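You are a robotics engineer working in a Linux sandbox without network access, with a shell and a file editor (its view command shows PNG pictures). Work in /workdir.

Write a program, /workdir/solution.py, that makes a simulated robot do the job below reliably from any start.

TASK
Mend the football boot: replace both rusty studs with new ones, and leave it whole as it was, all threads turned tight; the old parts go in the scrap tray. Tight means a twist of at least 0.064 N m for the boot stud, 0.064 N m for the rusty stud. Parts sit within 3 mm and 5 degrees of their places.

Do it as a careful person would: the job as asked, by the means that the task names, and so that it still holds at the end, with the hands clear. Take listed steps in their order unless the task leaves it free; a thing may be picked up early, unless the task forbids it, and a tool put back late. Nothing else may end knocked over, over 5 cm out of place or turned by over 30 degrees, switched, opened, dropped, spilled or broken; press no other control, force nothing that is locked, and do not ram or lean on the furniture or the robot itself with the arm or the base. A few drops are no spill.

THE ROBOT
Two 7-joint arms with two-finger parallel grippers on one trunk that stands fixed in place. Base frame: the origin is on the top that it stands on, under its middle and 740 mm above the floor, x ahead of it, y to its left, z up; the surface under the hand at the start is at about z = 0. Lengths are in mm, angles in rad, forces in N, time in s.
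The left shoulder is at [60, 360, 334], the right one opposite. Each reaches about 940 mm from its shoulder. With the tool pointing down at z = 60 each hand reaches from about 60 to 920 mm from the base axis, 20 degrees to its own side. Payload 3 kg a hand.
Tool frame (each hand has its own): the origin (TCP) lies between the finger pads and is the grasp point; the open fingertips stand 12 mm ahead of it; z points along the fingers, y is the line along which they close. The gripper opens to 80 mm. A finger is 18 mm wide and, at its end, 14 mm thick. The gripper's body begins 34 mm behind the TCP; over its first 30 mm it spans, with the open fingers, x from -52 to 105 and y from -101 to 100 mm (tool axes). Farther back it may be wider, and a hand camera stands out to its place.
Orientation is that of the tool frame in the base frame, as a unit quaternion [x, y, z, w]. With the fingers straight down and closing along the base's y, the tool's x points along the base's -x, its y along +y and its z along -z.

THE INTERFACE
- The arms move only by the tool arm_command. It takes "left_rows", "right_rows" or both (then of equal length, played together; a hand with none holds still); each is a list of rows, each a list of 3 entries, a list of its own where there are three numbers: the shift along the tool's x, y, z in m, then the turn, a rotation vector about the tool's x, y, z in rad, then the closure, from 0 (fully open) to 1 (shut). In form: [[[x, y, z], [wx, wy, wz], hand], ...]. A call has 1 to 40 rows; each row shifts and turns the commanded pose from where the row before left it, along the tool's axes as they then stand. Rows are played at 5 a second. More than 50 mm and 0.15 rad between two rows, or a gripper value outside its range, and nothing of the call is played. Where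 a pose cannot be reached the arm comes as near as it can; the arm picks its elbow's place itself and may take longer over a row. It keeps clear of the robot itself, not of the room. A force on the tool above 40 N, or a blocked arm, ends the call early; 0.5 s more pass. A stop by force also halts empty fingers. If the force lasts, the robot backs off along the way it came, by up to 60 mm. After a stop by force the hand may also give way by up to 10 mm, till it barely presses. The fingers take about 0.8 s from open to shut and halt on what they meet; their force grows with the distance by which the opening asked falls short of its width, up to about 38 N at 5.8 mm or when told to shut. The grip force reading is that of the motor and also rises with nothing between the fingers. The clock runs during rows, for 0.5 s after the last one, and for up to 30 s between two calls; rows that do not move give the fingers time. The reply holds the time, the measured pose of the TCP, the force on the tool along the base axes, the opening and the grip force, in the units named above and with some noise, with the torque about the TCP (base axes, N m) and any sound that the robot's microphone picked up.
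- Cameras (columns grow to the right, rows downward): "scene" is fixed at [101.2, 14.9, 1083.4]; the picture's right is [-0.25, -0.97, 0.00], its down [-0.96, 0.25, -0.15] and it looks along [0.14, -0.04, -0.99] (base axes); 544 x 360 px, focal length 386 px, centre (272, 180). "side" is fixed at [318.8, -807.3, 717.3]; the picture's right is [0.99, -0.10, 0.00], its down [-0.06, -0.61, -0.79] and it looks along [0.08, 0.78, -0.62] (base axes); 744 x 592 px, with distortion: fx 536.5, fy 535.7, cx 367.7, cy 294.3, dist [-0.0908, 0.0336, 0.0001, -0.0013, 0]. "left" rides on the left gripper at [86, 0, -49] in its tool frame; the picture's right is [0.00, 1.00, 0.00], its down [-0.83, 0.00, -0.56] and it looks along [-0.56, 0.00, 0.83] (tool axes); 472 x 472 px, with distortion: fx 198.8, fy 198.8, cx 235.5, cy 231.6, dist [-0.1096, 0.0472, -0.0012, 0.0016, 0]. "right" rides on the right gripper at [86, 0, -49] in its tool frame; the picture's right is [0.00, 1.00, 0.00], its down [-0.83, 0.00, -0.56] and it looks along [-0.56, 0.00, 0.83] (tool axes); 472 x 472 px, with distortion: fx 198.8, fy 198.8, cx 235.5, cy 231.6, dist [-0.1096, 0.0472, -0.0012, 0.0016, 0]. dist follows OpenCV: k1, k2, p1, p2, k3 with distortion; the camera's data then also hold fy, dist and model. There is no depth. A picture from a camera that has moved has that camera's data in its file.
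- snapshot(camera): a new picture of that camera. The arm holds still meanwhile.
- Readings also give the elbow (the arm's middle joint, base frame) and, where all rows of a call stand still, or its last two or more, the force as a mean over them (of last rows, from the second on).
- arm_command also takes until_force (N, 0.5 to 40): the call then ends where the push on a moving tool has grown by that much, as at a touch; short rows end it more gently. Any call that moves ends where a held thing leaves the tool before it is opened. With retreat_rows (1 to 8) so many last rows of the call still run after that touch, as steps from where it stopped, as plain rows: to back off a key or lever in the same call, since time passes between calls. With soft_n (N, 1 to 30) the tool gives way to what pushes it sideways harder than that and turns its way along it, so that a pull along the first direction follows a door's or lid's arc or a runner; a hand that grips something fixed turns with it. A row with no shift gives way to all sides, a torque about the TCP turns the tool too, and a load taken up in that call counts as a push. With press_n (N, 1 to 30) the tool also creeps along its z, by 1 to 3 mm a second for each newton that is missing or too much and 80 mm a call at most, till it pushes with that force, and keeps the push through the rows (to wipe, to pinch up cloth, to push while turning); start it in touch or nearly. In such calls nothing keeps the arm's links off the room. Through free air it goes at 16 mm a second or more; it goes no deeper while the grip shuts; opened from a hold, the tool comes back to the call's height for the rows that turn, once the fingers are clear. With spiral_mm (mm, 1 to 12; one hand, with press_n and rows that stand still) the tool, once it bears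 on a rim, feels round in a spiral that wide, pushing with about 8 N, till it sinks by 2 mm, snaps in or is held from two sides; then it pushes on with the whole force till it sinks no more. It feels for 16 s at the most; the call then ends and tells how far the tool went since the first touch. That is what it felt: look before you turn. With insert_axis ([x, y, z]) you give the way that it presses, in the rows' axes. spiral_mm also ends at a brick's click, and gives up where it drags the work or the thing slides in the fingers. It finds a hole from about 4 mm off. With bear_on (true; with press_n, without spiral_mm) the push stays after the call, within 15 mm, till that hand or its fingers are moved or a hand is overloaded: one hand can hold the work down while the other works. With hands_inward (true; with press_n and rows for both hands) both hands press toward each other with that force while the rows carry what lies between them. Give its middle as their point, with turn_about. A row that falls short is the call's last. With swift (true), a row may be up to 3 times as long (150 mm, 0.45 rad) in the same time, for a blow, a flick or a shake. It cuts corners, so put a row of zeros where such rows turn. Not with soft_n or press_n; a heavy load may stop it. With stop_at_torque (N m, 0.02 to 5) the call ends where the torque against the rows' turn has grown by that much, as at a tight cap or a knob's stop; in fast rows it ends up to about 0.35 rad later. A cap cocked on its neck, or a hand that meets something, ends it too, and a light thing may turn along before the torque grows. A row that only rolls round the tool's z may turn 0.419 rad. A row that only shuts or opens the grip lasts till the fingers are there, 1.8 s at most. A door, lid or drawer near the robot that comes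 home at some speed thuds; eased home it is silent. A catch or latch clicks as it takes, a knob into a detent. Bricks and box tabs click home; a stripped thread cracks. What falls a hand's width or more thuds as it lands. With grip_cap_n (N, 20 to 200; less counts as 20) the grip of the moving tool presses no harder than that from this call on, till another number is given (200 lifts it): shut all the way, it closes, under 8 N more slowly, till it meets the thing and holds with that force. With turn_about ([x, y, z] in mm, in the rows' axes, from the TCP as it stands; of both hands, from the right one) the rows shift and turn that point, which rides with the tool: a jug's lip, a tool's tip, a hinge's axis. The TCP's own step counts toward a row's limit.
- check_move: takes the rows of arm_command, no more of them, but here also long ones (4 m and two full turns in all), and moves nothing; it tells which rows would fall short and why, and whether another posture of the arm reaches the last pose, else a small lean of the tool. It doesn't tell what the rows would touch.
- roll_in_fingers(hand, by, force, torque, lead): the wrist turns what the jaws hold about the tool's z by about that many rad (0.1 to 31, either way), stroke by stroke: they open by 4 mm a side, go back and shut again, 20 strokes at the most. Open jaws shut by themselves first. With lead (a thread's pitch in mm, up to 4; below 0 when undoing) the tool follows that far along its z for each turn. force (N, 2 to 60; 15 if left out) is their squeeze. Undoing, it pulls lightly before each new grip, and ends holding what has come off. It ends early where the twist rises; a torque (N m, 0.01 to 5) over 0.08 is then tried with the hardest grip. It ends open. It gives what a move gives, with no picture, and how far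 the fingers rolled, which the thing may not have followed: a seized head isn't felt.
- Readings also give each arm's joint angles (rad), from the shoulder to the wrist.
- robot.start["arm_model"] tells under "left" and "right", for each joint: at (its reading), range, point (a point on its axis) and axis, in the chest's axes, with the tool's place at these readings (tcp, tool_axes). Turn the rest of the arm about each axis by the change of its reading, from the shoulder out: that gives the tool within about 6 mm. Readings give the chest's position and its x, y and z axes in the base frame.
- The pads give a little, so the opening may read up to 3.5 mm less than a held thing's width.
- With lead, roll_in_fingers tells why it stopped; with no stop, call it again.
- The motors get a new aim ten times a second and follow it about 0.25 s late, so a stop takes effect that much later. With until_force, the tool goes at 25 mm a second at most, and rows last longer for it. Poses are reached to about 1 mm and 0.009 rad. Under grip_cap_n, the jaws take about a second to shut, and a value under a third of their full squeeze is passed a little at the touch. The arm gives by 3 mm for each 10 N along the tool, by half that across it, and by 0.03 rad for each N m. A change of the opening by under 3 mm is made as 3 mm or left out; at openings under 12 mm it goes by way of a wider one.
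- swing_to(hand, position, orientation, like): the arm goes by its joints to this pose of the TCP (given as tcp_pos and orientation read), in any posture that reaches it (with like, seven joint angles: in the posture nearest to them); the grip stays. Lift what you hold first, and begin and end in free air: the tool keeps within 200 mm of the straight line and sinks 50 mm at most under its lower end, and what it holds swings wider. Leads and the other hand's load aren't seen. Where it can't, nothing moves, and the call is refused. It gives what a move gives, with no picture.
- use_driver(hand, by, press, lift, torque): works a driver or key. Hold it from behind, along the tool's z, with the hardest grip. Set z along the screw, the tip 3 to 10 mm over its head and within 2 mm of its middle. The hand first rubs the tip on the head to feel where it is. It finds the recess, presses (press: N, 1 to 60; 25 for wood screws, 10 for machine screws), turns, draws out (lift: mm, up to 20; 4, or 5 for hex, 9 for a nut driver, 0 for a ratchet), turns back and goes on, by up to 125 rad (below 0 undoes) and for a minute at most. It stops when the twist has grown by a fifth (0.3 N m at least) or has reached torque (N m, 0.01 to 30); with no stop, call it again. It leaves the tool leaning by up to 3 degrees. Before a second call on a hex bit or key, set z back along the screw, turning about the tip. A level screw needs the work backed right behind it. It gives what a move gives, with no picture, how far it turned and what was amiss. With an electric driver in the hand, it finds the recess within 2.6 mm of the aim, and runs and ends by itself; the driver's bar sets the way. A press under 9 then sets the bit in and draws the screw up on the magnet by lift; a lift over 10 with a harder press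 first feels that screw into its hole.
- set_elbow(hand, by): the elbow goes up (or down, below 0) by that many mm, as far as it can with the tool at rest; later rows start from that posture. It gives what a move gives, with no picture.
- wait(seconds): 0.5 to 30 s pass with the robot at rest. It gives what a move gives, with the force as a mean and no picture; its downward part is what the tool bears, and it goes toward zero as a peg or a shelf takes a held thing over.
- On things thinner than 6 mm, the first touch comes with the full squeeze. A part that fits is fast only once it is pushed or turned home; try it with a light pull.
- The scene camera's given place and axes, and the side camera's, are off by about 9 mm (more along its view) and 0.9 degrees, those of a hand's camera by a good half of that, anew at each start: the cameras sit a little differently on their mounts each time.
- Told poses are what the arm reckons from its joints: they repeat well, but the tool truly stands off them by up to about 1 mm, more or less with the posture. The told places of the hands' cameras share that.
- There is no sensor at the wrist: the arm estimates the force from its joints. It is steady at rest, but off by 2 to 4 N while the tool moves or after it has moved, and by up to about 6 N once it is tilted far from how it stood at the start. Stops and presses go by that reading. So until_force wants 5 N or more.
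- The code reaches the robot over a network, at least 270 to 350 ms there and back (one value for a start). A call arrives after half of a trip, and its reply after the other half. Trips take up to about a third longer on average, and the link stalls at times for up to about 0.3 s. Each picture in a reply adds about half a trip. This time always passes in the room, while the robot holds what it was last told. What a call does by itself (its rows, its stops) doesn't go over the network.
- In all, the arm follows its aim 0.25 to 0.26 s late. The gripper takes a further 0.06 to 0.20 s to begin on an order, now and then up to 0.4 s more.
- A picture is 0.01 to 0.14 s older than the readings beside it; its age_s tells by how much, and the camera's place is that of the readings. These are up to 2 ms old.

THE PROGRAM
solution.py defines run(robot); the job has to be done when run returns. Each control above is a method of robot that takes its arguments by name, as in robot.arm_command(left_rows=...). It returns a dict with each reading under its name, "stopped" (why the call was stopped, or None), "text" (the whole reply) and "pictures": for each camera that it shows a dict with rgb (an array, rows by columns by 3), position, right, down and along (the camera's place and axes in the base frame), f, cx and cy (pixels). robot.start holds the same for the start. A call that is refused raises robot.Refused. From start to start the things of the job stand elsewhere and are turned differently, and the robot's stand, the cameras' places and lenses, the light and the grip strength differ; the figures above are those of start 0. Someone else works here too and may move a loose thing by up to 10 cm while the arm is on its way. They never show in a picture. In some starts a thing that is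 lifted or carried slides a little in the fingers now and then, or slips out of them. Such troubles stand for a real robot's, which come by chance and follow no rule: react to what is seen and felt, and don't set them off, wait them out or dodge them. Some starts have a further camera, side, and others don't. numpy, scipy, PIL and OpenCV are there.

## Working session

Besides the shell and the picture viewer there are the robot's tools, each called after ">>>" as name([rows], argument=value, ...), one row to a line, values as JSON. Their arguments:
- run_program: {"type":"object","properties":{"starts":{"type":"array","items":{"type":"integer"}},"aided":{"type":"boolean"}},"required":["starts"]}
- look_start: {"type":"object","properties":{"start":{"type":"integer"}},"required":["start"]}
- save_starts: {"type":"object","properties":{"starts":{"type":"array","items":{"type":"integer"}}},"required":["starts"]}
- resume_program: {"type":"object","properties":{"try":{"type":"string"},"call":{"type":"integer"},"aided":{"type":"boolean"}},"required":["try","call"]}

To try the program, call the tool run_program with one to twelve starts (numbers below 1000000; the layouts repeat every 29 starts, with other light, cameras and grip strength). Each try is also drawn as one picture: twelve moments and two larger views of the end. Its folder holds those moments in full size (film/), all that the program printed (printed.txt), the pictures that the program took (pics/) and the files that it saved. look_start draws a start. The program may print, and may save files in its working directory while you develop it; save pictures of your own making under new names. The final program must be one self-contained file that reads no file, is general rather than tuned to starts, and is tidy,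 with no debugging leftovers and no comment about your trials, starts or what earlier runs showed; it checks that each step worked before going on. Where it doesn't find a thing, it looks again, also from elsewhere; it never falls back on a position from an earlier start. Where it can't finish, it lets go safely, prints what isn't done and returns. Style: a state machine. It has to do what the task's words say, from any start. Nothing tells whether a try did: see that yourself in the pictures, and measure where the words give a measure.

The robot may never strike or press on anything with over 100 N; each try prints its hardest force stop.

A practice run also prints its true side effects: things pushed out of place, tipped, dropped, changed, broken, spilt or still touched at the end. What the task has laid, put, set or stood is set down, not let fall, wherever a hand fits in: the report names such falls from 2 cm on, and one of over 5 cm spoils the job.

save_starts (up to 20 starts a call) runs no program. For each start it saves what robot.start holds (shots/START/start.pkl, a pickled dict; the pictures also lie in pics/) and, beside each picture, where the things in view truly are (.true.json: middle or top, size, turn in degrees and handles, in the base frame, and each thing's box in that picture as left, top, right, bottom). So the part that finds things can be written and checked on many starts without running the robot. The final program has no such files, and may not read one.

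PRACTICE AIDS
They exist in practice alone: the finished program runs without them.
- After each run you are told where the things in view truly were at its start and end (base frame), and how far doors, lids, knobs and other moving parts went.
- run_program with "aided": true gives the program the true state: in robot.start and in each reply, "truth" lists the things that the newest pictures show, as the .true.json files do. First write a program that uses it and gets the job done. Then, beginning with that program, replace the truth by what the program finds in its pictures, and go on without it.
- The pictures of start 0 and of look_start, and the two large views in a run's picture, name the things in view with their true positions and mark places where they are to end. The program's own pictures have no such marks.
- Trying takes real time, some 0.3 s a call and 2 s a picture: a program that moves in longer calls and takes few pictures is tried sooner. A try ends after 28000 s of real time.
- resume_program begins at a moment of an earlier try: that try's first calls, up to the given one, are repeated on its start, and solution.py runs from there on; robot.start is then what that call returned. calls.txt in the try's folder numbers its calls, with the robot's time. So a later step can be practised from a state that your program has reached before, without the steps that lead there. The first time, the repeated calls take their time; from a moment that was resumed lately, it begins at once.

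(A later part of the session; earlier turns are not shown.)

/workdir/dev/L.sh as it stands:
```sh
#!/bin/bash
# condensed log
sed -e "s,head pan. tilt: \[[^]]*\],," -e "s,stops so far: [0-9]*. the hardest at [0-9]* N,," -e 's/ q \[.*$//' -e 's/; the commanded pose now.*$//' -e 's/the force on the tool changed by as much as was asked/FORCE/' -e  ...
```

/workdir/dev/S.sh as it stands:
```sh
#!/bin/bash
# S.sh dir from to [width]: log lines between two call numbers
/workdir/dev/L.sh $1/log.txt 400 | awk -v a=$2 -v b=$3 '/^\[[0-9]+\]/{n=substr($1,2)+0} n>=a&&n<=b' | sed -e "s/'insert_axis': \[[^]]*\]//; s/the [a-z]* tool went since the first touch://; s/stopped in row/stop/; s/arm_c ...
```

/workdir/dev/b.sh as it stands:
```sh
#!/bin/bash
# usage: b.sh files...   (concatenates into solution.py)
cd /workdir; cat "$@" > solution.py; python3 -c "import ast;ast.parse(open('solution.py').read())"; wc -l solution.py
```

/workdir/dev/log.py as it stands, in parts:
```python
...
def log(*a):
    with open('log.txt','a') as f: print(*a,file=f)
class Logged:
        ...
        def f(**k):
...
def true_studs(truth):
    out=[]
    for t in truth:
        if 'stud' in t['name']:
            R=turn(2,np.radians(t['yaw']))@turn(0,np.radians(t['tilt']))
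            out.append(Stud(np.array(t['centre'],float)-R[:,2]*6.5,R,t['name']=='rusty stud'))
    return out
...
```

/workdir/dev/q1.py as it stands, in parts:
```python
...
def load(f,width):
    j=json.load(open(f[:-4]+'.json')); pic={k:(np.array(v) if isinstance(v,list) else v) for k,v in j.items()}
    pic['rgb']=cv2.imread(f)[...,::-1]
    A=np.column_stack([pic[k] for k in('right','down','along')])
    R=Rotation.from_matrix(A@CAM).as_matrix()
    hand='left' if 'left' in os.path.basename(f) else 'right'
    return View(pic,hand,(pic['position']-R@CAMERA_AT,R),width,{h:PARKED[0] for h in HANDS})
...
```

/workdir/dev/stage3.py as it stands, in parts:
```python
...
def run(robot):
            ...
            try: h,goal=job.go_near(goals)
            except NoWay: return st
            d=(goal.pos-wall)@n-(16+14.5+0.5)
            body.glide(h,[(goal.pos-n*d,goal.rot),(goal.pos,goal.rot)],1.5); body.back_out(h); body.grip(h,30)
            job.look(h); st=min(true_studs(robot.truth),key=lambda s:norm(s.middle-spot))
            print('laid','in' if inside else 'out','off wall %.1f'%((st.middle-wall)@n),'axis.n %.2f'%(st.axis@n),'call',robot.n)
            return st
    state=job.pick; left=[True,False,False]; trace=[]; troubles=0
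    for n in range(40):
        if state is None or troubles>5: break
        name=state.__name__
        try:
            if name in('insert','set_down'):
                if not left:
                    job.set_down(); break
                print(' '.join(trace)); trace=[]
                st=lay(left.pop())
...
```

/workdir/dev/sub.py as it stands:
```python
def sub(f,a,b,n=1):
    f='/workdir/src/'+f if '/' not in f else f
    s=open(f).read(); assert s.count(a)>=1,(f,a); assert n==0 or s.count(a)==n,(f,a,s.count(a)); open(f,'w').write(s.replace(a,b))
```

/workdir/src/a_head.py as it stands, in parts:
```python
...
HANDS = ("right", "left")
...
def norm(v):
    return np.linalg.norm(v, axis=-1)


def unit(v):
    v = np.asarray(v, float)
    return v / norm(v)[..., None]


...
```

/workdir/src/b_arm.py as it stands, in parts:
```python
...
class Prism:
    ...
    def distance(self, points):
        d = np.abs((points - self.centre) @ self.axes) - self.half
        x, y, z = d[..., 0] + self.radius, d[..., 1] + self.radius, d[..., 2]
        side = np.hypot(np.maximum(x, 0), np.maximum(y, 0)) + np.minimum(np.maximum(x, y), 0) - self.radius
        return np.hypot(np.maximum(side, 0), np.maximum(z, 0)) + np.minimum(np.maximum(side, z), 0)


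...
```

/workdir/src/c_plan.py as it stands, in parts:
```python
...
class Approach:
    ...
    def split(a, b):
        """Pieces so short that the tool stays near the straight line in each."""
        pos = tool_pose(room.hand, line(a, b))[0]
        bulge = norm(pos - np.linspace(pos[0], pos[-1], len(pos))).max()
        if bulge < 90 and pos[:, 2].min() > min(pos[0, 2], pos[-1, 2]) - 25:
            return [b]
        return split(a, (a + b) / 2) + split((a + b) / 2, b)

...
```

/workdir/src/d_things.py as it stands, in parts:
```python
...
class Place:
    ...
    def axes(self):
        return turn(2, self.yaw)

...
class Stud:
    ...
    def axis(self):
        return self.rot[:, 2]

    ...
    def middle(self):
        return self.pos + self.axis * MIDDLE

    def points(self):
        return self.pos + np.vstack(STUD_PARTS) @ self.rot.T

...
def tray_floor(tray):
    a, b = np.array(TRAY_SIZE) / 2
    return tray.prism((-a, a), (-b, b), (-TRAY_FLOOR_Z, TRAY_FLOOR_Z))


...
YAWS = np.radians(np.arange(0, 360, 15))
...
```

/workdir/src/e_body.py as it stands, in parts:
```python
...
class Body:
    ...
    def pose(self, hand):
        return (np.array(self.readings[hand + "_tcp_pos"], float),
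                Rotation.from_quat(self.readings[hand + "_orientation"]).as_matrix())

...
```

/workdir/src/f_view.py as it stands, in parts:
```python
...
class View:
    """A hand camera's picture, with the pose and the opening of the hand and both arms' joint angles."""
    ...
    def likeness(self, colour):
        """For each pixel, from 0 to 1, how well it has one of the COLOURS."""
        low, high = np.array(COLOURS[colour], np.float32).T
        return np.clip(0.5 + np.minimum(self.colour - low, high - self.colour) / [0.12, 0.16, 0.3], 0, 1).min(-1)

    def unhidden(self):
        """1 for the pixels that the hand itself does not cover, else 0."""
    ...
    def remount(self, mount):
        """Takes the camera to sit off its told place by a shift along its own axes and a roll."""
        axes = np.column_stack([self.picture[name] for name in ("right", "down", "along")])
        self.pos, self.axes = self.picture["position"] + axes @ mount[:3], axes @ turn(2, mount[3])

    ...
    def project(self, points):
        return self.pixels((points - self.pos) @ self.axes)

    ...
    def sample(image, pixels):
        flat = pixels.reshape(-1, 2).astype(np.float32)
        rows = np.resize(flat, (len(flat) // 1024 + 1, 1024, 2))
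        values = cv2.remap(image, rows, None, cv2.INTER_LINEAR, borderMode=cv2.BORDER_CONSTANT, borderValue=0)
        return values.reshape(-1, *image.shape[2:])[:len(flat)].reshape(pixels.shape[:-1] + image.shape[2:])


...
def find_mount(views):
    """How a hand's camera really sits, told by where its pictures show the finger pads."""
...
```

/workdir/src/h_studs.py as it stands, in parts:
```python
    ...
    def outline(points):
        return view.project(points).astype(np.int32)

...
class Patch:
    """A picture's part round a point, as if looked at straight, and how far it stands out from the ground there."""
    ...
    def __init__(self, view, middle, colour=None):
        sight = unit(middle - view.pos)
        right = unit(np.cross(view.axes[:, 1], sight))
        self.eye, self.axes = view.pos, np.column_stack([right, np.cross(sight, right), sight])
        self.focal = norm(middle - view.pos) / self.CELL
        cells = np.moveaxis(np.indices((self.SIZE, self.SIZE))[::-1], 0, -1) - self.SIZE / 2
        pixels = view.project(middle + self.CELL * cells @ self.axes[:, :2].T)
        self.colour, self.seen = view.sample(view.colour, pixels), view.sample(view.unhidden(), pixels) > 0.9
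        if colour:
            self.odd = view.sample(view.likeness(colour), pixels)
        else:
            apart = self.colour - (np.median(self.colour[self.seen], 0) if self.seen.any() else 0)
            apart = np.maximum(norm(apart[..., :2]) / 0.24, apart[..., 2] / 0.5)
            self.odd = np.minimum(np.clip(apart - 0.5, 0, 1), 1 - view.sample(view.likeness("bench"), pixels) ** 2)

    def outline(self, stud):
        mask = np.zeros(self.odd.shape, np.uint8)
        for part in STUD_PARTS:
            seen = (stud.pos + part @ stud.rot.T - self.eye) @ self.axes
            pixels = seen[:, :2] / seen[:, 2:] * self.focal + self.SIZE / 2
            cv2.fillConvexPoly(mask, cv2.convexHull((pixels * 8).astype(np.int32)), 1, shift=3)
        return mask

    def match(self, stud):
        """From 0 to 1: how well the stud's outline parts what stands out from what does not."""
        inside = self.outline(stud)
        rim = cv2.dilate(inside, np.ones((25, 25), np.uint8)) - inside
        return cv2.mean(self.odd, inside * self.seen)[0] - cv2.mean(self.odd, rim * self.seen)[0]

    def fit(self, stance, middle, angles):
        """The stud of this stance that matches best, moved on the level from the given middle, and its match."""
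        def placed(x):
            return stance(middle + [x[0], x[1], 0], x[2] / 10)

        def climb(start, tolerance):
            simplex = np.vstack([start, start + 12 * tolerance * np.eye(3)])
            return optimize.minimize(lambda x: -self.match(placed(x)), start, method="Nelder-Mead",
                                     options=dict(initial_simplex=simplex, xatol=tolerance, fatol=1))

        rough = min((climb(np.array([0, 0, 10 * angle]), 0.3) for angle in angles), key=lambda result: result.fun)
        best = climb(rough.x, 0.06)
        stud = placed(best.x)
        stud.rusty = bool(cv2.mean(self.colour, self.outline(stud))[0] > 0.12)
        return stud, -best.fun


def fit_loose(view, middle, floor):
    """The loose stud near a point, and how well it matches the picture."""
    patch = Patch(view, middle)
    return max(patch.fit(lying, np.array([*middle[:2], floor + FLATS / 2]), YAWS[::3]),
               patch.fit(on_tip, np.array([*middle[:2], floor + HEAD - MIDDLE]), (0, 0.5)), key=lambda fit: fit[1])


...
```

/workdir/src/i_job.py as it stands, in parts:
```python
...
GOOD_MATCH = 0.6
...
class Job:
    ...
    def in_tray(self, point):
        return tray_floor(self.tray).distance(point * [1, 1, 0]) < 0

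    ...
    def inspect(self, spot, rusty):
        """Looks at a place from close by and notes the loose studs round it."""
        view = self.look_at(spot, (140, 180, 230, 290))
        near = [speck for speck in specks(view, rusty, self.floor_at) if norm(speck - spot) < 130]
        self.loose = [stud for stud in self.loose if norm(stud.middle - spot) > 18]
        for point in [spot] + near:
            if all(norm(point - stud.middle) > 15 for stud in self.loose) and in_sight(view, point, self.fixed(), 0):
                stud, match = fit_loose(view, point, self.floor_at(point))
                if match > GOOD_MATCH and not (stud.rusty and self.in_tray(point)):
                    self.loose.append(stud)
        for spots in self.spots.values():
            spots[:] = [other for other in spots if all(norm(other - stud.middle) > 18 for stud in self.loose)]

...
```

>>> run_program(starts=[102,104,109], aided=true)

```text
start 102: the program ran to its end; ended at 1650 s after 796 calls; force stops 0; side effects: none; picture: runs/056_start102/film.png
truly, at the start (base frame, mm): boot stud middle [266.0, 208.0, 150.0], turned -90.0 degrees; boot stud middle [370.0, -264.0, 8.0], turned 34.0 degrees; boot stud middle [276.0, 82.0, 150.0], turned -90.0 degrees; boot stud middle [215.0, 82.0, 150.0], turned -90.0 degrees; boot stud middle [177.0, -94.0, 8.0], turned -152.0 degrees; boot stud middle [216.0, 26.0, 150.0], turned -90.0 degrees; rusty stud middle [226.0, 208.0, 150.0], turned -90.0 degrees; rusty stud middle [276.0, 26.0, 150.0], turned -90.0 degrees; scrap top [327.0, 338.0, 4.0], turned -95.0 degrees; leaflet middle [554.0, 46.0, 133.0], turned -81.0 degrees; scrap tray middle [327.0, 338.0, 14.0], turned -95.0 degrees
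truly, at the end (base frame, mm): boot stud middle [266.0, 208.0, 150.0], turned -90.0 degrees; boot stud middle [382.0, 342.0, 8.0], turned -5.0 degrees; boot stud middle [276.0, 82.0, 150.0], turned -90.0 degrees; boot stud middle [215.0, 82.0, 150.0], turned -90.0 degrees; boot stud middle [320.0, 384.0, 12.0], turned -95.0 degrees; boot stud middle [216.0, 26.0, 150.0], turned -90.0 degrees; rusty stud middle [226.0, 208.0, 150.0], turned -90.0 degrees; rusty stud middle [276.0, 26.0, 150.0], turned -90.0 degrees; scrap top [322.0, 331.0, 4.0], turned -93.0 degrees
pick w17 mid [-2.  0.  7.] true [-2. -0.  7.] ax [ 1.   0.  -0.2]
laid out off wall 9.4 axis.n -0.01 call 58
pick w18 mid [ 0.  0. 13.] true [ 2.  2. 15.] ax [ 0. -1. -0.]
laid out off wall 9.3 axis.n 0.00 call 105
pick searc look_ choos pick w17 mid [-2.  0.  7.] true [-2. -0.  6.] ax [ 0.9 -0.   0.4]
laid in off wall 9.4 axis.n 0.00 call 201
pick searc look_ choos pick searc look_ choos pick searc look_ choos pick searc look_ choos pick searc look_ choos pick searc look_ choos pick give_

start 104: the program ran to its end; ended at 1304 s after 622 calls; force stops 0; side effects: none; picture: runs/056_start104/film.png
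truly, at the start (base frame, mm): boot stud middle [266.0, 158.0, 150.0], turned -90.0 degrees; boot stud middle [334.0, 38.0, 8.0], turned 40.0 degrees; boot stud middle [276.0, 32.0, 150.0], turned -90.0 degrees; boot stud middle [215.0, 32.0, 150.0], turned -90.0 degrees; boot stud middle [275.0, -124.0, 8.0], turned -179.0 degrees; boot stud middle [216.0, -24.0, 150.0], turned -90.0 degrees; rusty stud middle [226.0, 158.0, 150.0], turned -90.0 degrees; rusty stud middle [276.0, -24.0, 150.0], turned -90.0 degrees; scrap top [361.0, 249.0, 4.0], turned -103.0 degrees; leaflet middle [669.0, 86.0, 133.0], turned -90.0 degrees; scrap tray middle [361.0, 249.0, 14.0], turned -103.0 degrees
truly, at the end (base frame, mm): boot stud middle [266.0, 158.0, 150.0], turned -90.0 degrees; boot stud middle [383.0, 291.0, 12.0], turned -102.0 degrees; boot stud middle [276.0, 32.0, 150.0], turned -90.0 degrees; boot stud middle [215.0, 32.0, 150.0], turned -90.0 degrees; boot stud middle [402.0, 232.0, 8.0], turned -14.0 degrees; boot stud middle [216.0, -24.0, 150.0], turned -90.0 degrees; rusty stud middle [226.0, 158.0, 150.0], turned -90.0 degrees; rusty stud middle [276.0, -24.0, 150.0], turned -90.0 degrees; scrap top [346.0, 253.0, 4.0], turned -104.0 degrees
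pick w17 mid [4. 0. 7.] true [3. 0. 7.] ax [-0.9 -0.   0.4]
laid out off wall 7.3 axis.n 0.01 call 52
pick searc look_ choos pick choos pick w21 mid [3. 0. 7.] true [ 3. -1.  7.] ax [ 0.6  0.7 -0.3]
laid out off wall 8.7 axis.n -0.01 call 149
pick choos pick w24 mid [-5.  0.  7.] true [-6. -1.  7.] ax [-0.  1.  0.]
laid in off wall 8.6 axis.n 0.01 call 198
pick searc look_ choos pick searc look_ choos pick searc look_ choos pick searc look_ choos pick searc look_ choos pick searc look_ choos pick give_

start 109: the program ran to its end; ended at 1384 s after 705 calls; force stops 0; side effects: none; picture: runs/056_start109/film.png
truly, at the start (base frame, mm): boot stud middle [266.0, 108.0, 150.0], turned -90.0 degrees; boot stud middle [315.0, -349.0, 8.0], turned 96.0 degrees; boot stud middle [276.0, -18.0, 150.0], turned -90.0 degrees; boot stud middle [215.0, -18.0, 150.0], turned -90.0 degrees; boot stud middle [358.0, -339.0, 8.0], turned -169.0 degrees; boot stud middle [216.0, -74.0, 150.0], turned -90.0 degrees; rusty stud middle [226.0, 108.0, 150.0], turned -90.0 degrees; rusty stud middle [276.0, -74.0, 150.0], turned -90.0 degrees; scrap top [399.0, 270.0, 4.0], turned -60.0 degrees; scrap tray middle [399.0, 270.0, 14.0], turned -60.0 degrees; leaflet middle [663.0, 41.0, 133.0], turned -84.0 degrees
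truly, at the end (base frame, mm): boot stud middle [266.0, 108.0, 150.0], turned -90.0 degrees; boot stud middle [449.0, 293.0, 8.0], turned 29.0 degrees; boot stud middle [276.0, -18.0, 150.0], turned -90.0 degrees; boot stud middle [215.0, -18.0, 150.0], turned -90.0 degrees; boot stud middle [427.0, 226.0, 12.0], turned 118.0 degrees; boot stud middle [216.0, -74.0, 150.0], turned -90.0 degrees; rusty stud middle [226.0, 108.0, 150.0], turned -90.0 degrees; rusty stud middle [276.0, -74.0, 150.0], turned -90.0 degrees; scrap top [395.0, 268.0, 4.0], turned -61.0 degrees
pick choos pick w17 mid [-1.  0.  7.] true [-0. -0.  7.] ax [ 1.   0.  -0.2]
laid out off wall 9.5 axis.n 0.00 call 75
pick searc look_ choos pick choos pick w17 mid [-1.  0.  8.] true [-2.  1.  8.] ax [ 1.  -0.  -0.2]
laid out off wall 7.1 axis.n 0.01 call 181
pick searc look_ choos pick w18 mid [ 3.  0. 16.] true [ 2. -3. 15.] ax [-0.  1. -0.]
laid in off wall 8.6 axis.n -0.00 call 268
pick searc look_ choos pick searc look_ choos pick searc look_ choos pick searc look_ choos pick searc look_ choos pick searc
```

```bash
cd /workdir; dev/S.sh runs/056_start102 195 260 150 | head -80
```

```text
[196] t440 r 35 u10 -> [314.4, 331.3, 18.9] w 0.0 F [0.5, -1.5, 1.8] 
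[197] t449 r 40  -> [315.5, 334.0, 19.6] w 0.0 F [1.1, -1.1, -1.4] 
[198] t451 r 3  -> [314.4, 329.5, 19.4] w 0.0 F [1.5, 0.9, -0.1] 
[199] t458 r 35 u15 -> [325.0, 330.1, 124.9] w 0.0 F [0.8, -0.3, -0.8] 
[200] t460 r 1  -> [324.8, 330.2, 124.8] w 30.0 F [1.1, 0.3, -0.5] 
[201] snap right
## pick call 201
[202] t463 swing r   -> [608.8, 12.2, 420.8] w 30.0 F [0.3, 1.5, -0.8] dq 0.01
[203] t466 swing r   -> [528.8, -359.1, 637.6] w 30.0 F [0.6, -0.9, 0.6] dq 0.01
[204] t467 l 1  -> [528.2, 360.8, 637.8] w 30.1 F [0.0, -1.8, 1.0] 
[205] t470 swing l   -> [540.8, 398.3, 331.8] w 30.1 F [-0.8, -1.5, 1.5] dq 0.05
[206] t472 swing l   -> [363.0, 408.2, 90.1] w 30.1 F [-1.6, -2.1, 1.7] dq 0.02
[208] t474 l 7 u10 -> [363.5, 409.4, 66.7] w 30.1 F [0.0, -2.3, 1.9] 
[209] snap left
[210] t477 l 7 u15 -> [363.1, 409.1, 90.5] w 30.1 F [-0.9, -2.3, -0.5] 
## search call 210
[211] t479 swing l   -> [540.3, 397.7, 332.1] w 30.1 F [-0.1, -2.2, 1.2] dq 0.07
[212] t482 swing l   -> [528.6, 359.5, 637.8] w 30.1 F [0.0, -1.3, 0.9] dq 0.02
[213] t484 r 1  -> [527.7, -360.2, 638.7] w 80.0 F [0.8, 0.3, -1.4] 
[214] t486 swing r   -> [383.4, -259.8, 330.9] w 80.0 F [1.8, -1.4, -0.9] dq 0.03
[215] snap right
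[216] t488 swing r   -> [213.6, -100.3, 331.2] w 80.0 F [1.4, -0.4, -1.9] dq 0.03
[217] snap right
[218] t491 swing r   -> [494.8, -59.8, 331.1] w 80.0 F [0.6, -0.5, -0.7] dq 0.00
[219] snap right
[220] t495 swing r   -> [527.8, -360.3, 638.4] w 80.0 F [0.6, 0.1, -0.7] dq 0.01
[221] t497 l 1  -> [528.2, 360.4, 638.1] w 80.0 F [-0.1, -0.6, 0.7] 
[222] t499 swing l   -> [383.7, 260.3, 331.0] w 80.0 F [0.0, -3.7, -0.3] dq 0.03
[223] snap left
[224] t502 swing l   -> [213.2, 99.7, 331.0] w 80.0 F [-1.3, -2.7, 0.9] dq 0.04
[225] snap left
[226] t504 swing l   -> [494.1, 60.2, 331.0] w 80.0 F [-0.9, -3.4, 0.0] dq 0.01
[227] snap left
## look_over_sole call 227
[228] t508 l 1  -> [493.9, 60.1, 331.2] w 30.3 F [-1.5, -3.3, 0.2] 
[229] t510 swing l   -> [266.9, -18.1, 212.4] w 30.3 F [0.3, -3.7, -1.3] dq 0.05
[231] t512 l 3 u10 -> [266.1, -18.4, 201.2] w 30.3 F [0.0, -3.4, -0.1] 
[232] snap left
[233] t514 l 3 u15 -> [266.1, -18.3, 211.8] w 30.3 F [0.3, -2.7, -1.4] 
[234] t517 swing l   -> [489.5, 105.7, 416.3] w 30.3 F [-1.0, -3.1, -0.3] dq 0.02
[235] t519 swing l   -> [527.2, 360.3, 639.1] w 30.3 F [-0.3, -1.3, 0.1] dq 0.01
[236] t521 r 1  -> [527.9, -360.4, 638.3] w 30.1 F [1.0, 0.4, -1.5] 
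[237] t523 swing r   -> [516.4, -55.6, 433.0] w 30.1 F [1.0, -0.2, -1.7] dq 0.14
[238] t526 swing r   -> [267.0, 142.4, 212.3] w 30.1 F [1.3, -1.0, -0.1] dq 0.01
[240] t528 r 3 u10 -> [265.9, 144.5, 201.2] w 30.1 F [1.0, -0.9, -0.6] 
[241] snap right
[242] t531 r 3 u15 -> [265.9, 143.1, 212.1] w 30.1 F [1.0, -0.9, -1.3] 
[243] t533 swing r   -> [265.4, 233.0, 224.6] w 30.1 F [0.9, -2.0, -1.1] dq 0.03
[245] t536 r 8 u10 -> [266.7, 233.5, 200.9] w 30.1 F [0.5, -0.4, 0.6] 
[246] snap right
## choose call 246
## pick call 246
[247] t539 r 7 u15 -> [266.0, 233.4, 224.9] w 30.1 F [1.2, -0.4, -2.1] 
[248] t543 swing r   -> [362.3, 350.7, 91.9] w 30.1 F [-0.6, -1.7, -0.5] dq 0.04
[250] t545 r 3 u10 -> [362.2, 350.0, 80.5] w 30.1 F [0.3, -0.2, -1.0] 
[251] snap right
[252] t547 r 3 u15 -> [362.3, 349.7, 92.7] w 30.1 F [0.9, 0.1, -1.0] 
[253] t550 swing r   -> [549.4, -3.3, 481.9] w 30.1 F [0.2, -0.3, -0.5] dq 0.04
[254] t553 swing r   -> [527.3, -360.5, 638.6] w 30.1 F [0.7, -0.1, -1.6] dq 0.01
[255] t554 swing l   -> [538.0, 399.0, 329.9] w 30.3 F [-1.1, -1.5, 1.7] dq 0.06
[256] t557 swing l   -> [357.3, 409.4, 90.6] w 30.3 F [-0.7, -2.0, 0.8] dq 0.01
[258] t560 l 8 u10 -> [356.9, 408.6, 66.3] w 30.3 F [-0.9, -2.7, 0.9] 
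[259] snap left
[260] t563 l 8 u15 -> [356.7, 409.5, 90.9] w 30.3 F [-0.9, -2.5, 1.0] 
```

```bash
cd /workdir; dev/S.sh runs/056_start102 104 116 150; echo; dev/S.sh runs/056_start104 197 215 150;  echo; dev/S.sh runs/056_start109 267 285 150; ls runs/056_start102 | head -30
```

```text
[104] t251 l 1  -> [438.8, 336.9, 159.2] w 30.0 F [-1.2, -1.9, 1.5] 
[105] snap left
## pick call 105
[106] t256 swing l   -> [528.4, 359.8, 637.6] w 30.0 F [-1.6, -2.1, 1.7] dq 0.01
[107] t258 swing r   -> [630.8, 8.6, 419.8] w 30.1 F [0.7, 0.8, -1.3] dq 0.00
[108] t260 swing r   -> [347.2, 342.0, 110.6] w 30.1 F [0.7, -1.6, 0.2] dq 0.04
[110] t265 r 12 u10 -> [348.0, 341.7, 72.1] w 30.1 F [1.0, -0.4, 1.2] 
[111] snap right
[112] t268 r 12 u15 -> [348.0, 342.3, 110.4] w 30.1 F [-0.1, 0.1, -1.3] 
## search call 112
[113] t270 r 1  -> [348.4, 342.2, 110.1] w 80.0 F [-0.6, -2.0, -0.6] 
[114] t272 swing r   -> [568.5, 156.9, 548.4] w 80.0 F [-0.9, -0.6, 0.7] dq 0.03
[115] t275 swing r   -> [470.6, -155.1, 877.4] w 80.0 F [-0.6, -1.1, 0.6] dq 0.00
[116] t278 swing r   -> [513.1, -197.5, 576.3] w 80.0 F [0.6, -0.8, 0.2] dq 0.01

[197] t480 l 1  -> [400.5, 238.3, 78.7] w 29.9 F [2.6, 1.1, -1.6] 
[198] snap left
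## pick call 198
[199] t486 swing l   -> [426.3, 265.2, 90.9] w 29.9 F [2.1, 0.7, -0.9] dq 0.01
[201] t489 l 8 u10 -> [425.8, 266.5, 66.7] w 29.9 F [1.7, 0.9, 0.2] 
[202] snap left
[203] t492 l 7 u15 -> [426.2, 265.8, 90.1] w 29.9 F [1.8, 1.5, 0.1] 
## search call 203
[204] t505 swing l   -> [566.4, 296.9, 344.0] w 29.9 F [1.2, 0.6, -0.4] dq 0.04
[205] t507 swing l   -> [527.6, 359.6, 639.4] w 29.9 F [1.7, 2.3, -1.1] dq 0.01
[206] t509 r 1  -> [527.5, -360.3, 638.8] w 80.1 F [-1.8, -0.2, -0.5] 
[207] t512 swing r   -> [383.6, -260.5, 331.0] w 80.1 F [-2.0, -1.5, -1.9] dq 0.03
[208] snap right
[209] t514 swing r   -> [213.5, -100.4, 331.2] w 80.1 F [-0.7, -0.7, -0.6] dq 0.03
[210] snap right
[211] t517 swing r   -> [494.1, -59.7, 331.2] w 80.1 F [-2.3, -1.0, 1.4] dq 0.02
[212] snap right
[213] t520 swing r   -> [527.7, -360.6, 638.7] w 80.1 F [-0.3, 0.3, -1.5] dq 0.02
[214] t522 l 1  -> [527.6, 359.5, 638.1] w 80.1 F [2.1, 1.9, -1.0] 
[215] t524 swing l   -> [383.9, 259.1, 331.5] w 80.1 F [1.3, 2.1, 1.3] dq 0.03

[267] t563 r 1  -> [395.9, 282.2, 67.3] w 29.9 F [0.3, 0.5, -0.2] 
[268] snap right
## pick call 268
[269] t567 swing r   -> [634.1, -15.4, 397.5] w 29.9 F [-0.1, 0.2, 0.2] dq 0.03
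[270] t569 swing r   -> [528.8, -359.7, 637.4] w 29.9 F [-1.3, -0.3, -0.6] dq 0.01
[271] t571 l 1  -> [527.8, 359.9, 639.0] w 29.9 F [-0.6, 0.4, -0.5] 
[272] t574 swing l   -> [470.2, 201.0, 90.1] w 29.9 F [-1.1, 0.1, -0.5] dq 0.01
[274] t576 l 7 u10 -> [470.3, 201.0, 67.1] w 29.9 F [-1.6, 0.0, -0.8] 
[275] snap left
[276] t579 l 7 u15 -> [470.4, 201.0, 90.3] w 29.9 F [-1.3, 0.4, -1.8] 
## search call 276
[277] t581 swing l   -> [526.8, 360.4, 640.1] w 29.9 F [-0.8, -1.2, -1.2] dq 0.01
[278] t583 r 1  -> [527.9, -359.9, 638.0] w 79.9 F [-0.7, 0.7, -0.3] 
[279] t586 swing r   -> [383.7, -259.9, 331.1] w 79.9 F [1.8, 0.7, 0.9] dq 0.03
[280] snap right
[281] t588 swing r   -> [213.7, -99.8, 331.4] w 79.9 F [0.7, 1.5, -0.9] dq 0.04
[282] snap right
[283] t591 swing r   -> [493.8, -60.1, 330.9] w 79.9 F [0.1, 0.8, 1.3] dq 0.01
[284] snap right
[285] t594 swing r   -> [527.8, -360.5, 638.8] w 79.9 F [-0.5, -1.4, -0.7] dq 0.05
calls.txt
film
film.png
log.txt
pics
printed.txt
s003.pkl
s006.pkl
s009.pkl
s012.pkl
s014.pkl
s016.pkl
s023.pkl
s032.pkl
s036.pkl
s048.pkl
s058.pkl
s065.pkl
s074.pkl
s078.pkl
s091.pkl
s105.pkl
s111.pkl
s118.pkl
s120.pkl
s122.pkl
s126.pkl
s129.pkl
s132.pkl
s138.pkl
```

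```bash
cd /workdir; cat > tmp/w1.py <<'EOF'
import sys,glob,os,types
exec(''.join(open(f).read() for f in sorted(glob.glob('/workdir/src/[a-y]_*.py')))+open('/workdir/dev/log.py').read())
def view(d,n,mount=np.zeros(4)):
    r=pickle.load(open(f'{d}/s{n:03d}.pkl','rb')); h=list(r['pictures'])[0]
    v=View(r['pictures'][h],h,(np.array(r[h+'_tcp_pos'],float),Rotation.from_quat(r[h+'_orientation']).as_matrix()),r[h+'_width'],{k:np.array(r[k+'_joint angles']) for k in HANDS})
    return v,r
def mounts(d):
    V=[view(d,int(f[-7:-4]))[0] for f in sorted(glob.glob(d+'/s0*.pkl'))[:6]]
    return {h:find_mount([v for v in V if v.hand==h][:3])[0] for h in HANDS}
if __name__=='__main__':
    rows=[]
    for d,n in (('056_start102',111),('056_start102',209),('056_start102',259),('056_start104',202),('056_start109',275)):
        d='runs/'+d; M=mounts(d); v,r=view(d,n); v.remount(M[v.hand])
        t=min([s for s in true_studs(r['truth']) if s.middle[2]<30],key=lambda s:norm(s.middle-v.pos))
        s,m=fit_loose(v,t.middle,t.middle[2]-8); P=Patch(v,t.middle)
        print(d,n,t.middle,'fit',s.middle.round(1),s.axis.round(2),t.axis.round(2),s.rusty,round(m,2),'true match',round(P.match(t),2))
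        c=v.project(t.middle).astype(int); im=np.pad(v.picture['rgb'],((60,60),(60,60),(0,0)))[c[1]:c[1]+120,c[0]:c[0]+120]
        o=(P.odd*255).astype(np.uint8); o=np.dstack([o]*3); cv2.drawContours(o,cv2.findContours(P.outline(t),0,1)[0],-1,(0,255,0))
        rows.append(np.vstack([cv2.resize(im,(240,240)),cv2.resize(o,(240,240))]))
    cv2.imwrite('tmp/m.png',np.hstack(rows)[...,::-1])
EOF
OMP_NUM_THREADS=1 python3 tmp/w1.py
```

```text
runs/056_start102 111 [382. 342.   8.] fit [380.8 343.5   8. ] [-0.07 -1.    0.  ] [-0.09 -1.    0.  ] True 0.55 true match 0.43
runs/056_start102 209 [320. 384.  12.] fit [318.8 378.8  12. ] [-0.9   0.43  0.  ] [-1.    0.09  0.  ] True 0.46 true match 0.3
runs/056_start102 259 [320. 384.  12.] fit [318.1 381.5  12. ] [-1.    0.02  0.  ] [-1.    0.09  0.  ] True 0.52 true match 0.33
runs/056_start104 202 [383. 291.  12.] fit [383.7 289.9  12. ] [-1.    0.05  0.  ] [-0.98  0.21  0.  ] False 0.64 true match 0.56
runs/056_start109 275 [427. 226.  12.] fit [426.3 227.   12. ] [0.81 0.59 0.  ] [0.88 0.47 0.  ] True 0.67 true match 0.6
```

View /workdir/tmp/m.png

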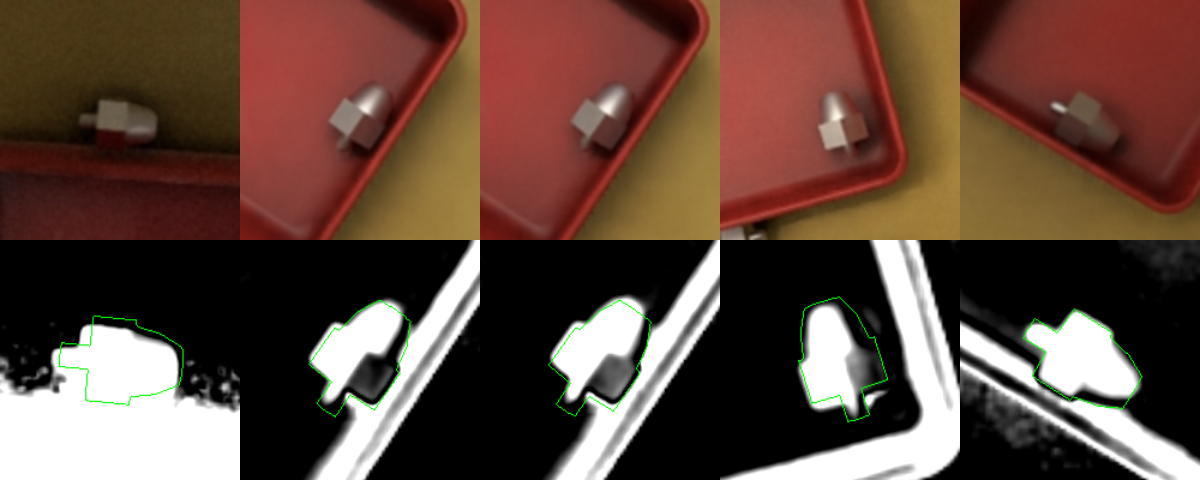

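```bash
cd /workdir; cat > tmp/w2.py <<'EOF'
exec(open('/workdir/tmp/w1.py').read().split("if __name__")[0])
import random
out=[]
dirs=[d for d in sorted(glob.glob('runs/0[3-5]*')) if glob.glob(d+'/s0*.pkl')]
print(len(dirs))
for d in dirs:
    fs=sorted(glob.glob(d+'/s[0-9]*.pkl'))
    try:
        M=mounts(d)
    except Exception as e:
        continue
    seen=[]
    for f in fs[6:]:
        n=int(os.path.basename(f)[1:-4])
        try: v,r=view(d,n)
        except Exception: continue
        if not r.get('truth'): continue
        v.remount(M[v.hand])
        for t in true_studs(r['truth']):
            dist=norm(t.middle-v.pos)
            if t.middle[2]<30 and 70<dist<260 and norm(t.middle-v.pose[0])>20:
                px=v.project(t.points())
                if v.sample(v.unhidden(),px).min()<0.9 or norm(px.mean(0)-235)>170: continue
                if sum(norm(t.middle-s)<3 for s in seen)>=2: continue
                seen.append(t.middle); out.append((d,n,M[v.hand],t.pos,t.rot,t.rusty))
    print(d,len(out),flush=True)
    pickle.dump(out,open('tmp/closeups.pkl','wb'))
EOF
ls -d runs/0[3-5]* | wc -l; sed -i "s#glob.glob('runs/0\[3-5\]\*')#glob.glob('runs/04[4-9]*')+glob.glob('runs/05*')#" tmp/w2.py; ls -d runs/04[4-9]* runs/05* | wc -l; OMP_NUM_THREADS=1 timeout 560 python3 tmp/w2.py | tail -3
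```

```text
116
74
runs/056_start102 263
runs/056_start104 278
runs/056_start109 292
```

```bash
cd /workdir; cat > tmp/w3.py <<'EOF'
exec(open('/workdir/tmp/w1.py').read().split("if __name__")[0])
C=pickle.load(open('tmp/closeups.pkl','rb'))
part=int(sys.argv[1]); res=[]
for d,n,M,pos,rot,rusty in C[part::2]:
    v,r=view(d,n); v.remount(M); t=Stud(pos,rot,rusty); floor=t.middle[2]-(8 if abs(t.axis[2])<.5 else 12.5)
    row=dict(d=d,n=n,rusty=rusty,mid=t.middle,dist=norm(t.middle-v.pos))
    for name in ('old','new'):
        P=Patch(v,t.middle)
        sight=unit(t.middle-v.pos); cells=np.moveaxis(np.indices((200,200))[::-1],0,-1)-100
        px=v.project(t.middle+P.CELL*cells@P.axes[:,:2].T)
        L={c:v.sample(v.likeness(c),px) for c in('red','brown','steel','dark')}
        if name=='new': P.odd=np.minimum(P.odd,1-L['red']**2)
        s,m=max(P.fit(lying,np.array([*t.middle[:2],floor+8]),YAWS[::3]),P.fit(on_tip,np.array([*t.middle[:2],floor+12.5]),(0,.5)),key=lambda f:f[1])
        o=P.outline(s)
        row[name]=dict(m=m,err=norm(s.middle-t.middle),ang=np.degrees(np.arccos(min(1,s.axis@t.axis))),rusty=s.rusty,col=np.array(cv2.mean(P.colour,o)[:3]),**{c:cv2.mean(L[c],o)[0] for c in L})
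    row['redshare']=L['red'].mean()
    res.append(row)
pickle.dump(res,open('tmp/w3_%d.pkl'%part,'wb'))
EOF
(OMP_NUM_THREADS=1 python3 tmp/w3.py 0 & OMP_NUM_THREADS=1 python3 tmp/w3.py 1; wait); cat > tmp/w4.py <<'EOF'
import pickle,numpy as np
np.set_printoptions(precision=2,suppress=True)
R=pickle.load(open('tmp/w3_0.pkl','rb'))+pickle.load(open('tmp/w3_1.pkl','rb'))
for rusty in (False,True):
  for red in (False,True):
    S=[r for r in R if r['rusty']==rusty and (r['redshare']>0.1)==red]
    if not S: continue
    print('rusty',rusty,'red',red,len(S))
    for k in('old','new'):
        g=lambda a:np.array([r[k][a] for r in S])
        print('  ',k,'m',np.percentile(g('m'),[0,10,50]),'err',np.percentile(g('err'),[50,90,100]),'ang',np.percentile(g('ang'),[50,90,100]),'misclass',(g('rusty')!=rusty).sum(),'brown',np.percentile(g('brown'),[0,10,50,90,100]),'b-s',np.percentile(g('brown')-g('steel'),[0,10,90,100]),'blue',np.percentile(g('col')[:,1],[0,10,90,100]))
EOF
python3 tmp/w4.py
```

```text
rusty False red False 216
   old m [0.   0.51 0.76] err [ 1.26  6.17 89.09] ang [  3.1  177.11 179.9 ] misclass 0 brown [0.   0.   0.   0.   0.15] b-s [-1.   -0.89 -0.51 -0.14] blue [0.01 0.29 0.47 0.6 ]
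   new m [0.   0.51 0.76] err [ 1.26  6.17 89.09] ang [  3.1  177.11 179.9 ] misclass 0 brown [0.   0.   0.   0.   0.15] b-s [-1.   -0.89 -0.51 -0.14] blue [0.01 0.29 0.47 0.6 ]
rusty False red True 28
   old m [0.35 0.36 0.53] err [ 1.79  8.2  19.86] ang [  9.63 154.57 166.36] misclass 17 brown [0.   0.   0.04 0.17 0.28] b-s [-0.8  -0.69 -0.21 -0.1 ] blue [0.3  0.37 0.58 0.59]
   new m [0.35 0.41 0.59] err [ 1.6  10.63 13.01] ang [  8.22 155.99 166.92] misclass 13 brown [0.   0.   0.03 0.19 0.29] b-s [-0.91 -0.69 -0.17 -0.05] blue [0.25 0.34 0.58 0.59]
rusty True red False 3
   old m [0.83 0.83 0.85] err [2.04 4.32 4.89] ang [156.14 175.23 180.  ] misclass 0 brown [0.94 0.94 0.95 0.98 0.98] b-s [0.94 0.94 0.98 0.98] blue [-0.04 -0.03  0.08  0.1 ]
   new m [0.83 0.83 0.85] err [2.04 4.32 4.89] ang [156.14 175.23 180.  ] misclass 0 brown [0.94 0.94 0.95 0.98 0.98] b-s [0.94 0.94 0.98 0.98] blue [-0.04 -0.03  0.08  0.1 ]
rusty True red True 45
   old m [0.57 0.7  0.81] err [1.93 3.25 5.76] ang [180. 180. 180.] misclass 0 brown [0.5  0.75 0.82 0.9  0.92] b-s [0.5  0.75 0.9  0.92] blue [0.07 0.12 0.27 0.29]
   new m [0.57 0.7  0.79] err [1.87 3.22 7.6 ] ang [180. 180. 180.] misclass 0 brown [0.56 0.73 0.82 0.9  0.91] b-s [0.56 0.73 0.9  0.91] blue [0.07 0.11 0.27 0.29]
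```

```bash
cd /workdir; cat > tmp/w5.py <<'EOF'
exec(open('/workdir/tmp/w1.py').read().split("if __name__")[0])
C={(c[0],c[1],tuple((c[3]+c[4][:,2]*6.5).round())):c for c in pickle.load(open('tmp/closeups.pkl','rb'))}
R=pickle.load(open('tmp/w3_0.pkl','rb'))+pickle.load(open('tmp/w3_1.pkl','rb'))
R=sorted([r for r in R if not r['rusty'] and r['redshare']>0.1],key=lambda r:(r['d'],r['n']))
ims=[]
for k,row in enumerate(R):
    d,n,M,pos,rot,rusty=C[row['d'],row['n'],tuple(row['mid'].round())]
    v,r=view(d,n); v.remount(M); t=Stud(pos,rot,rusty); floor=t.middle[2]-8
    out=[]
    for name in ('a','b'):
        P=Patch(v,t.middle)
        cells=np.moveaxis(np.indices((200,200))[::-1],0,-1)-100
        px=v.project(t.middle+P.CELL*cells@P.axes[:,:2].T)
        L={c:v.sample(v.likeness(c),px) for c in('red','brown','steel','dark')}
        P.odd=np.minimum(P.odd,1-L['red']**2)
        if name=='b':
            def match(stud,P=P,red=L['red']**2):
                inside=P.outline(stud); rim=cv2.dilate(inside,np.ones((25,25),np.uint8))-inside
                return cv2.mean(P.odd+0.4*red,inside*P.seen)[0]-cv2.mean(P.odd,rim*P.seen)[0]
            P.match=match
        s,m=max(P.fit(lying,np.array([*t.middle[:2],floor+8]),YAWS[::3]),P.fit(on_tip,np.array([*t.middle[:2],floor+12.5]),(0,.5)),key=lambda f:f[1])
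        out.append('%.2f e%.1f a%.0f'%(m,norm(s.middle-t.middle),np.degrees(np.arccos(min(1,abs(s.axis@t.axis))))))
    print(k,d[5:],n,'d%.0f'%row['dist'],'old %.2f e%.1f'%(row['old']['m'],row['old']['err']),*out,sep=' | ')
    im=v.sample(v.picture['rgb'].astype(np.float32),px).astype(np.uint8).copy(); cv2.drawContours(im,cv2.findContours(P.outline(s),0,1)[0],-1,(0,255,0)); cv2.putText(im,str(k),(4,20),0,.7,(255,255,255),2)
    ims.append(cv2.resize(im,(160,160)))
ims+=[ims[0]*0]*(-len(ims)%7)
cv2.imwrite('tmp/m.png',np.vstack([np.hstack(ims[i:i+7]) for i in range(0,len(ims),7)])[...,::-1])
EOF
OMP_NUM_THREADS=1 python3 tmp/w5.py
```

```text
0 | 053_start129 | 393 | d111 | old 0.67 e0.8 | 0.80 e0.4 a18 | 0.83 e0.4 a17
1 | 054_start150 | 1033 | d148 | old 0.42 e6.1 | 0.59 e2.7 a10 | 0.63 e5.7 a27
2 | 054_start150 | 1142 | d149 | old 0.43 e5.5 | 0.61 e2.4 a10 | 0.65 e2.9 a10
3 | 055_start107 | 48 | d162 | old 0.78 e1.0 | 0.78 e1.3 a0 | 0.78 e1.3 a0
4 | 056_start102 | 58 | d144 | old 0.38 e3.7 | 0.35 e10.2 a31 | 0.47 e22.0 a90
5 | 056_start102 | 65 | d135 | old 0.63 e0.8 | 0.65 e1.2 a0 | 0.68 e1.2 a1
6 | 056_start102 | 91 | d137 | old 0.74 e1.7 | 0.74 e1.7 a1 | 0.74 e1.7 a1
7 | 056_start102 | 105 | d216 | old 0.41 e6.1 | 0.57 e6.8 a54 | 0.57 e7.0 a54
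8 | 056_start102 | 111 | d132 | old 0.55 e1.9 | 0.52 e1.2 a5 | 0.59 e1.5 a5
9 | 056_start102 | 188 | d155 | old 0.88 e1.1 | 0.88 e1.1 a1 | 0.91 e1.2 a2
10 | 056_start102 | 201 | d189 | old 0.44 e2.6 | 0.58 e2.3 a1 | 0.70 e2.3 a0
11 | 056_start102 | 209 | d131 | old 0.46 e5.3 | 0.64 e1.5 a1 | 0.65 e1.4 a4
12 | 056_start104 | 52 | d164 | old 0.38 e12.3 | 0.48 e13.0 a61 | 0.44 e13.9 a80
13 | 056_start104 | 60 | d143 | old 0.59 e1.4 | 0.60 e2.5 a22 | 0.66 e2.4 a22
14 | 056_start104 | 149 | d167 | old 0.52 e19.9 | 0.43 e13.0 a57 | 0.41 e12.3 a75
15 | 056_start104 | 153 | d147 | old 0.35 e1.6 | 0.39 e3.7 a25 | 0.47 e3.7 a39
16 | 056_start104 | 186 | d156 | old 0.35 e1.1 | 0.47 e6.1 a90 | 0.55 e1.3 a18
17 | 056_start104 | 186 | d160 | old 0.81 e1.1 | 0.81 e0.9 a2 | 0.86 e1.0 a1
18 | 056_start104 | 198 | d146 | old 0.35 e3.1 | 0.38 e1.4 a13 | 0.50 e23.2 a90
19 | 056_start104 | 198 | d173 | old 0.39 e9.5 | 0.44 e11.5 a18 | 0.66 e11.4 a18
20 | 056_start104 | 202 | d147 | old 0.64 e1.3 | 0.65 e1.5 a5 | 0.66 e1.5 a7
21 | 056_start109 | 75 | d151 | old 0.48 e3.2 | 0.45 e4.2 a15 | 0.48 e4.4 a15
22 | 056_start109 | 82 | d138 | old 0.65 e1.3 | 0.59 e1.5 a2 | 0.66 e1.5 a1
23 | 056_start109 | 181 | d151 | old 0.37 e7.7 | 0.42 e10.1 a31 | 0.43 e9.9 a32
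24 | 056_start109 | 189 | d138 | old 0.54 e2.0 | 0.53 e0.3 a7 | 0.59 e4.5 a26
25 | 056_start109 | 255 | d151 | old 0.85 e0.5 | 0.84 e0.3 a2 | 0.86 e0.3 a1
26 | 056_start109 | 268 | d150 | old 0.57 e1.2 | 0.54 e1.3 a3 | 0.72 e1.3 a3
27 | 056_start109 | 275 | d134 | old 0.67 e1.2 | 0.83 e0.5 a3 | 0.85 e0.6 a3
```

View /workdir/tmp/m.png

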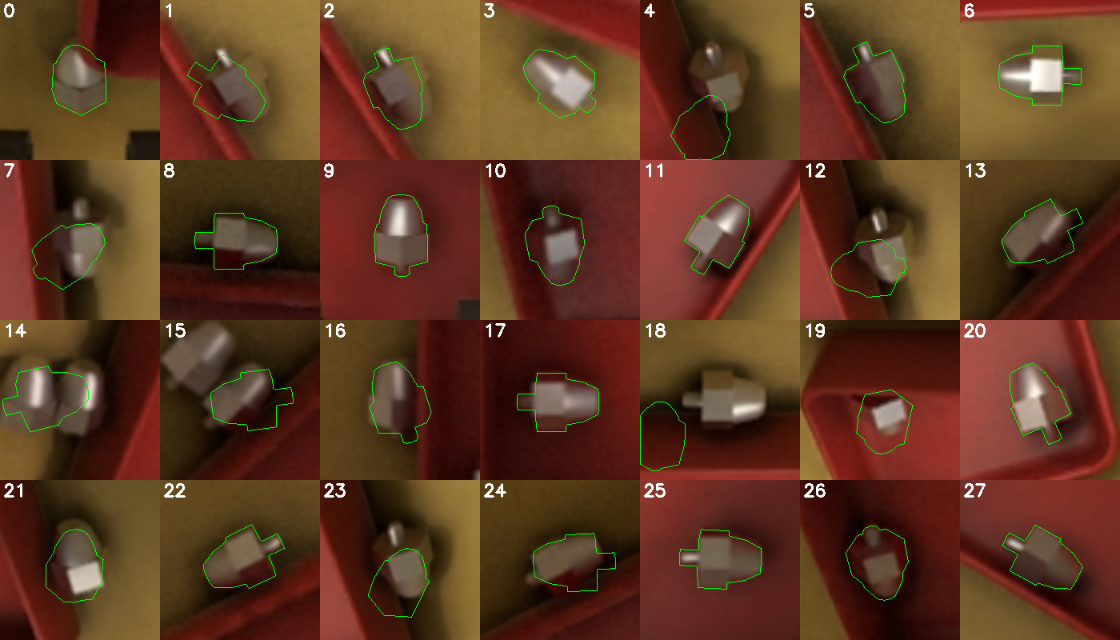

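```bash
cd /workdir; cat > tmp/e.py <<'EOF'
exec(open('/workdir/dev/sub.py').read())
sub('h_studs.py', '''        self.colour, self.seen = view.sample(view.colour, pixels), view.sample(view.unhidden(), pixels) > 0.9
        if colour:
            self.odd = view.sample(view.likeness(colour), pixels)
        else:
            apart = self.colour - (np.median(self.colour[self.seen], 0) if self.seen.any() else 0)
            apart = np.maximum(norm(apart[..., :2]) / 0.24, apart[..., 2] / 0.5)
            self.odd = np.minimum(np.clip(apart - 0.5, 0, 1), 1 - view.sample(view.likeness("bench"), pixels) ** 2)
''', '''        like = {name: view.sample(view.likeness(name), pixels) for name in ("bench", "red", "brown", "steel")}
        self.rust, self.seen = like["brown"] - like["steel"], view.sample(view.unhidden(), pixels) > 0.9
        if colour:
            self.odd = like[colour]
        else:
            colours = view.sample(view.colour, pixels)
            apart = colours - (np.median(colours[self.seen], 0) if self.seen.any() else 0)
            apart = np.maximum(norm(apart[..., :2]) / 0.24, apart[..., 2] / 0.5)
            self.odd = np.minimum(np.clip(apart - 0.5, 0, 1), 1 - np.maximum(like["bench"], like["red"]) ** 2)
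''')
sub('h_studs.py','''cv2.mean(self.colour, self.outline(stud))[0] > 0.12)''','''cv2.mean(self.rust, self.outline(stud))[0] > 0.2)''')
sub('i_job.py','''        """Looks at a place from close by and notes the loose studs round it."""
''','''        """Looks at a place from close by and notes the loose studs round it.
        Steel mirrors the tray, so less of a match will do there."""
''')
sub('i_job.py','''                if match > GOOD_MATCH and not (stud.rusty and self.in_tray(point)):
''','''                least = GOOD_MATCH - 0.1 * (tray_floor(self.tray).distance(point) < 20)
                if match > least and not (stud.rusty and self.in_tray(point)):
''')
EOF
python3 tmp/e.py; cat > tmp/w6.py <<'EOF'
exec(open('/workdir/tmp/w1.py').read().split("if __name__")[0])
# rusty studs lying on the bench or anywhere else: classification with the new rule
n_=bad=0
for d in sorted(glob.glob('runs/0[34]*')):
    fs=sorted(glob.glob(d+'/s[0-9]*.pkl')); M=None; k=0
    for f in fs[6:]:
        n=int(os.path.basename(f)[1:-4])
        try: v,r=view(d,n)
        except Exception: continue
        for t in true_studs(r.get('truth') or []):
            if t.rusty and t.middle[2]<30 and abs(t.middle[2]-8)<1.5 and 70<norm(t.middle-v.pos)<260 and norm(t.middle-v.pose[0])>20 and k<3:
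                px=v.project(t.points())
                if v.sample(v.unhidden(),px).min()<0.9 or norm(px.mean(0)-235)>170: continue
                M=M or mounts(d); v.remount(M[v.hand]); s,m=fit_loose(v,t.middle,0); k+=1
                P=Patch(v,t.middle); print(d,n,s.rusty,'%.2f'%m,'%.2f'%cv2.mean(P.rust,P.outline(s))[0],'%.1f'%norm(s.middle-t.middle),flush=True)
EOF
OMP_NUM_THREADS=1 timeout 500 python3 tmp/w6.py; grep -n "\.colour" src/*.py
```

```text
runs/034_start58 111 True 0.87 0.97 0.8
runs/034_start58 117 True 0.85 0.93 0.8
src/f_view.py:49:        self.colour = colour - bench_colour(colour)
src/f_view.py:50:        self.light = self.colour[..., 2].copy()
src/f_view.py:55:        return np.clip(0.5 + np.minimum(self.colour - low, high - self.colour) / [0.12, 0.16, 0.3], 0, 1).min(-1)
src/h_studs.py:108:    colour, odd = cv2.medianBlur(view.colour.astype(np.float32), 3), np.zeros(grounds.shape, np.float32)
src/h_studs.py:149:            colours = view.sample(view.colour, pixels)
```

```bash
cd /workdir; sed -i 's/for n in range(40):/for n in range(24):/' dev/stage3.py; dev/b.sh src/[a-y]_*.py dev/log.py dev/stage3.py
```

```text
1988 solution.py
```

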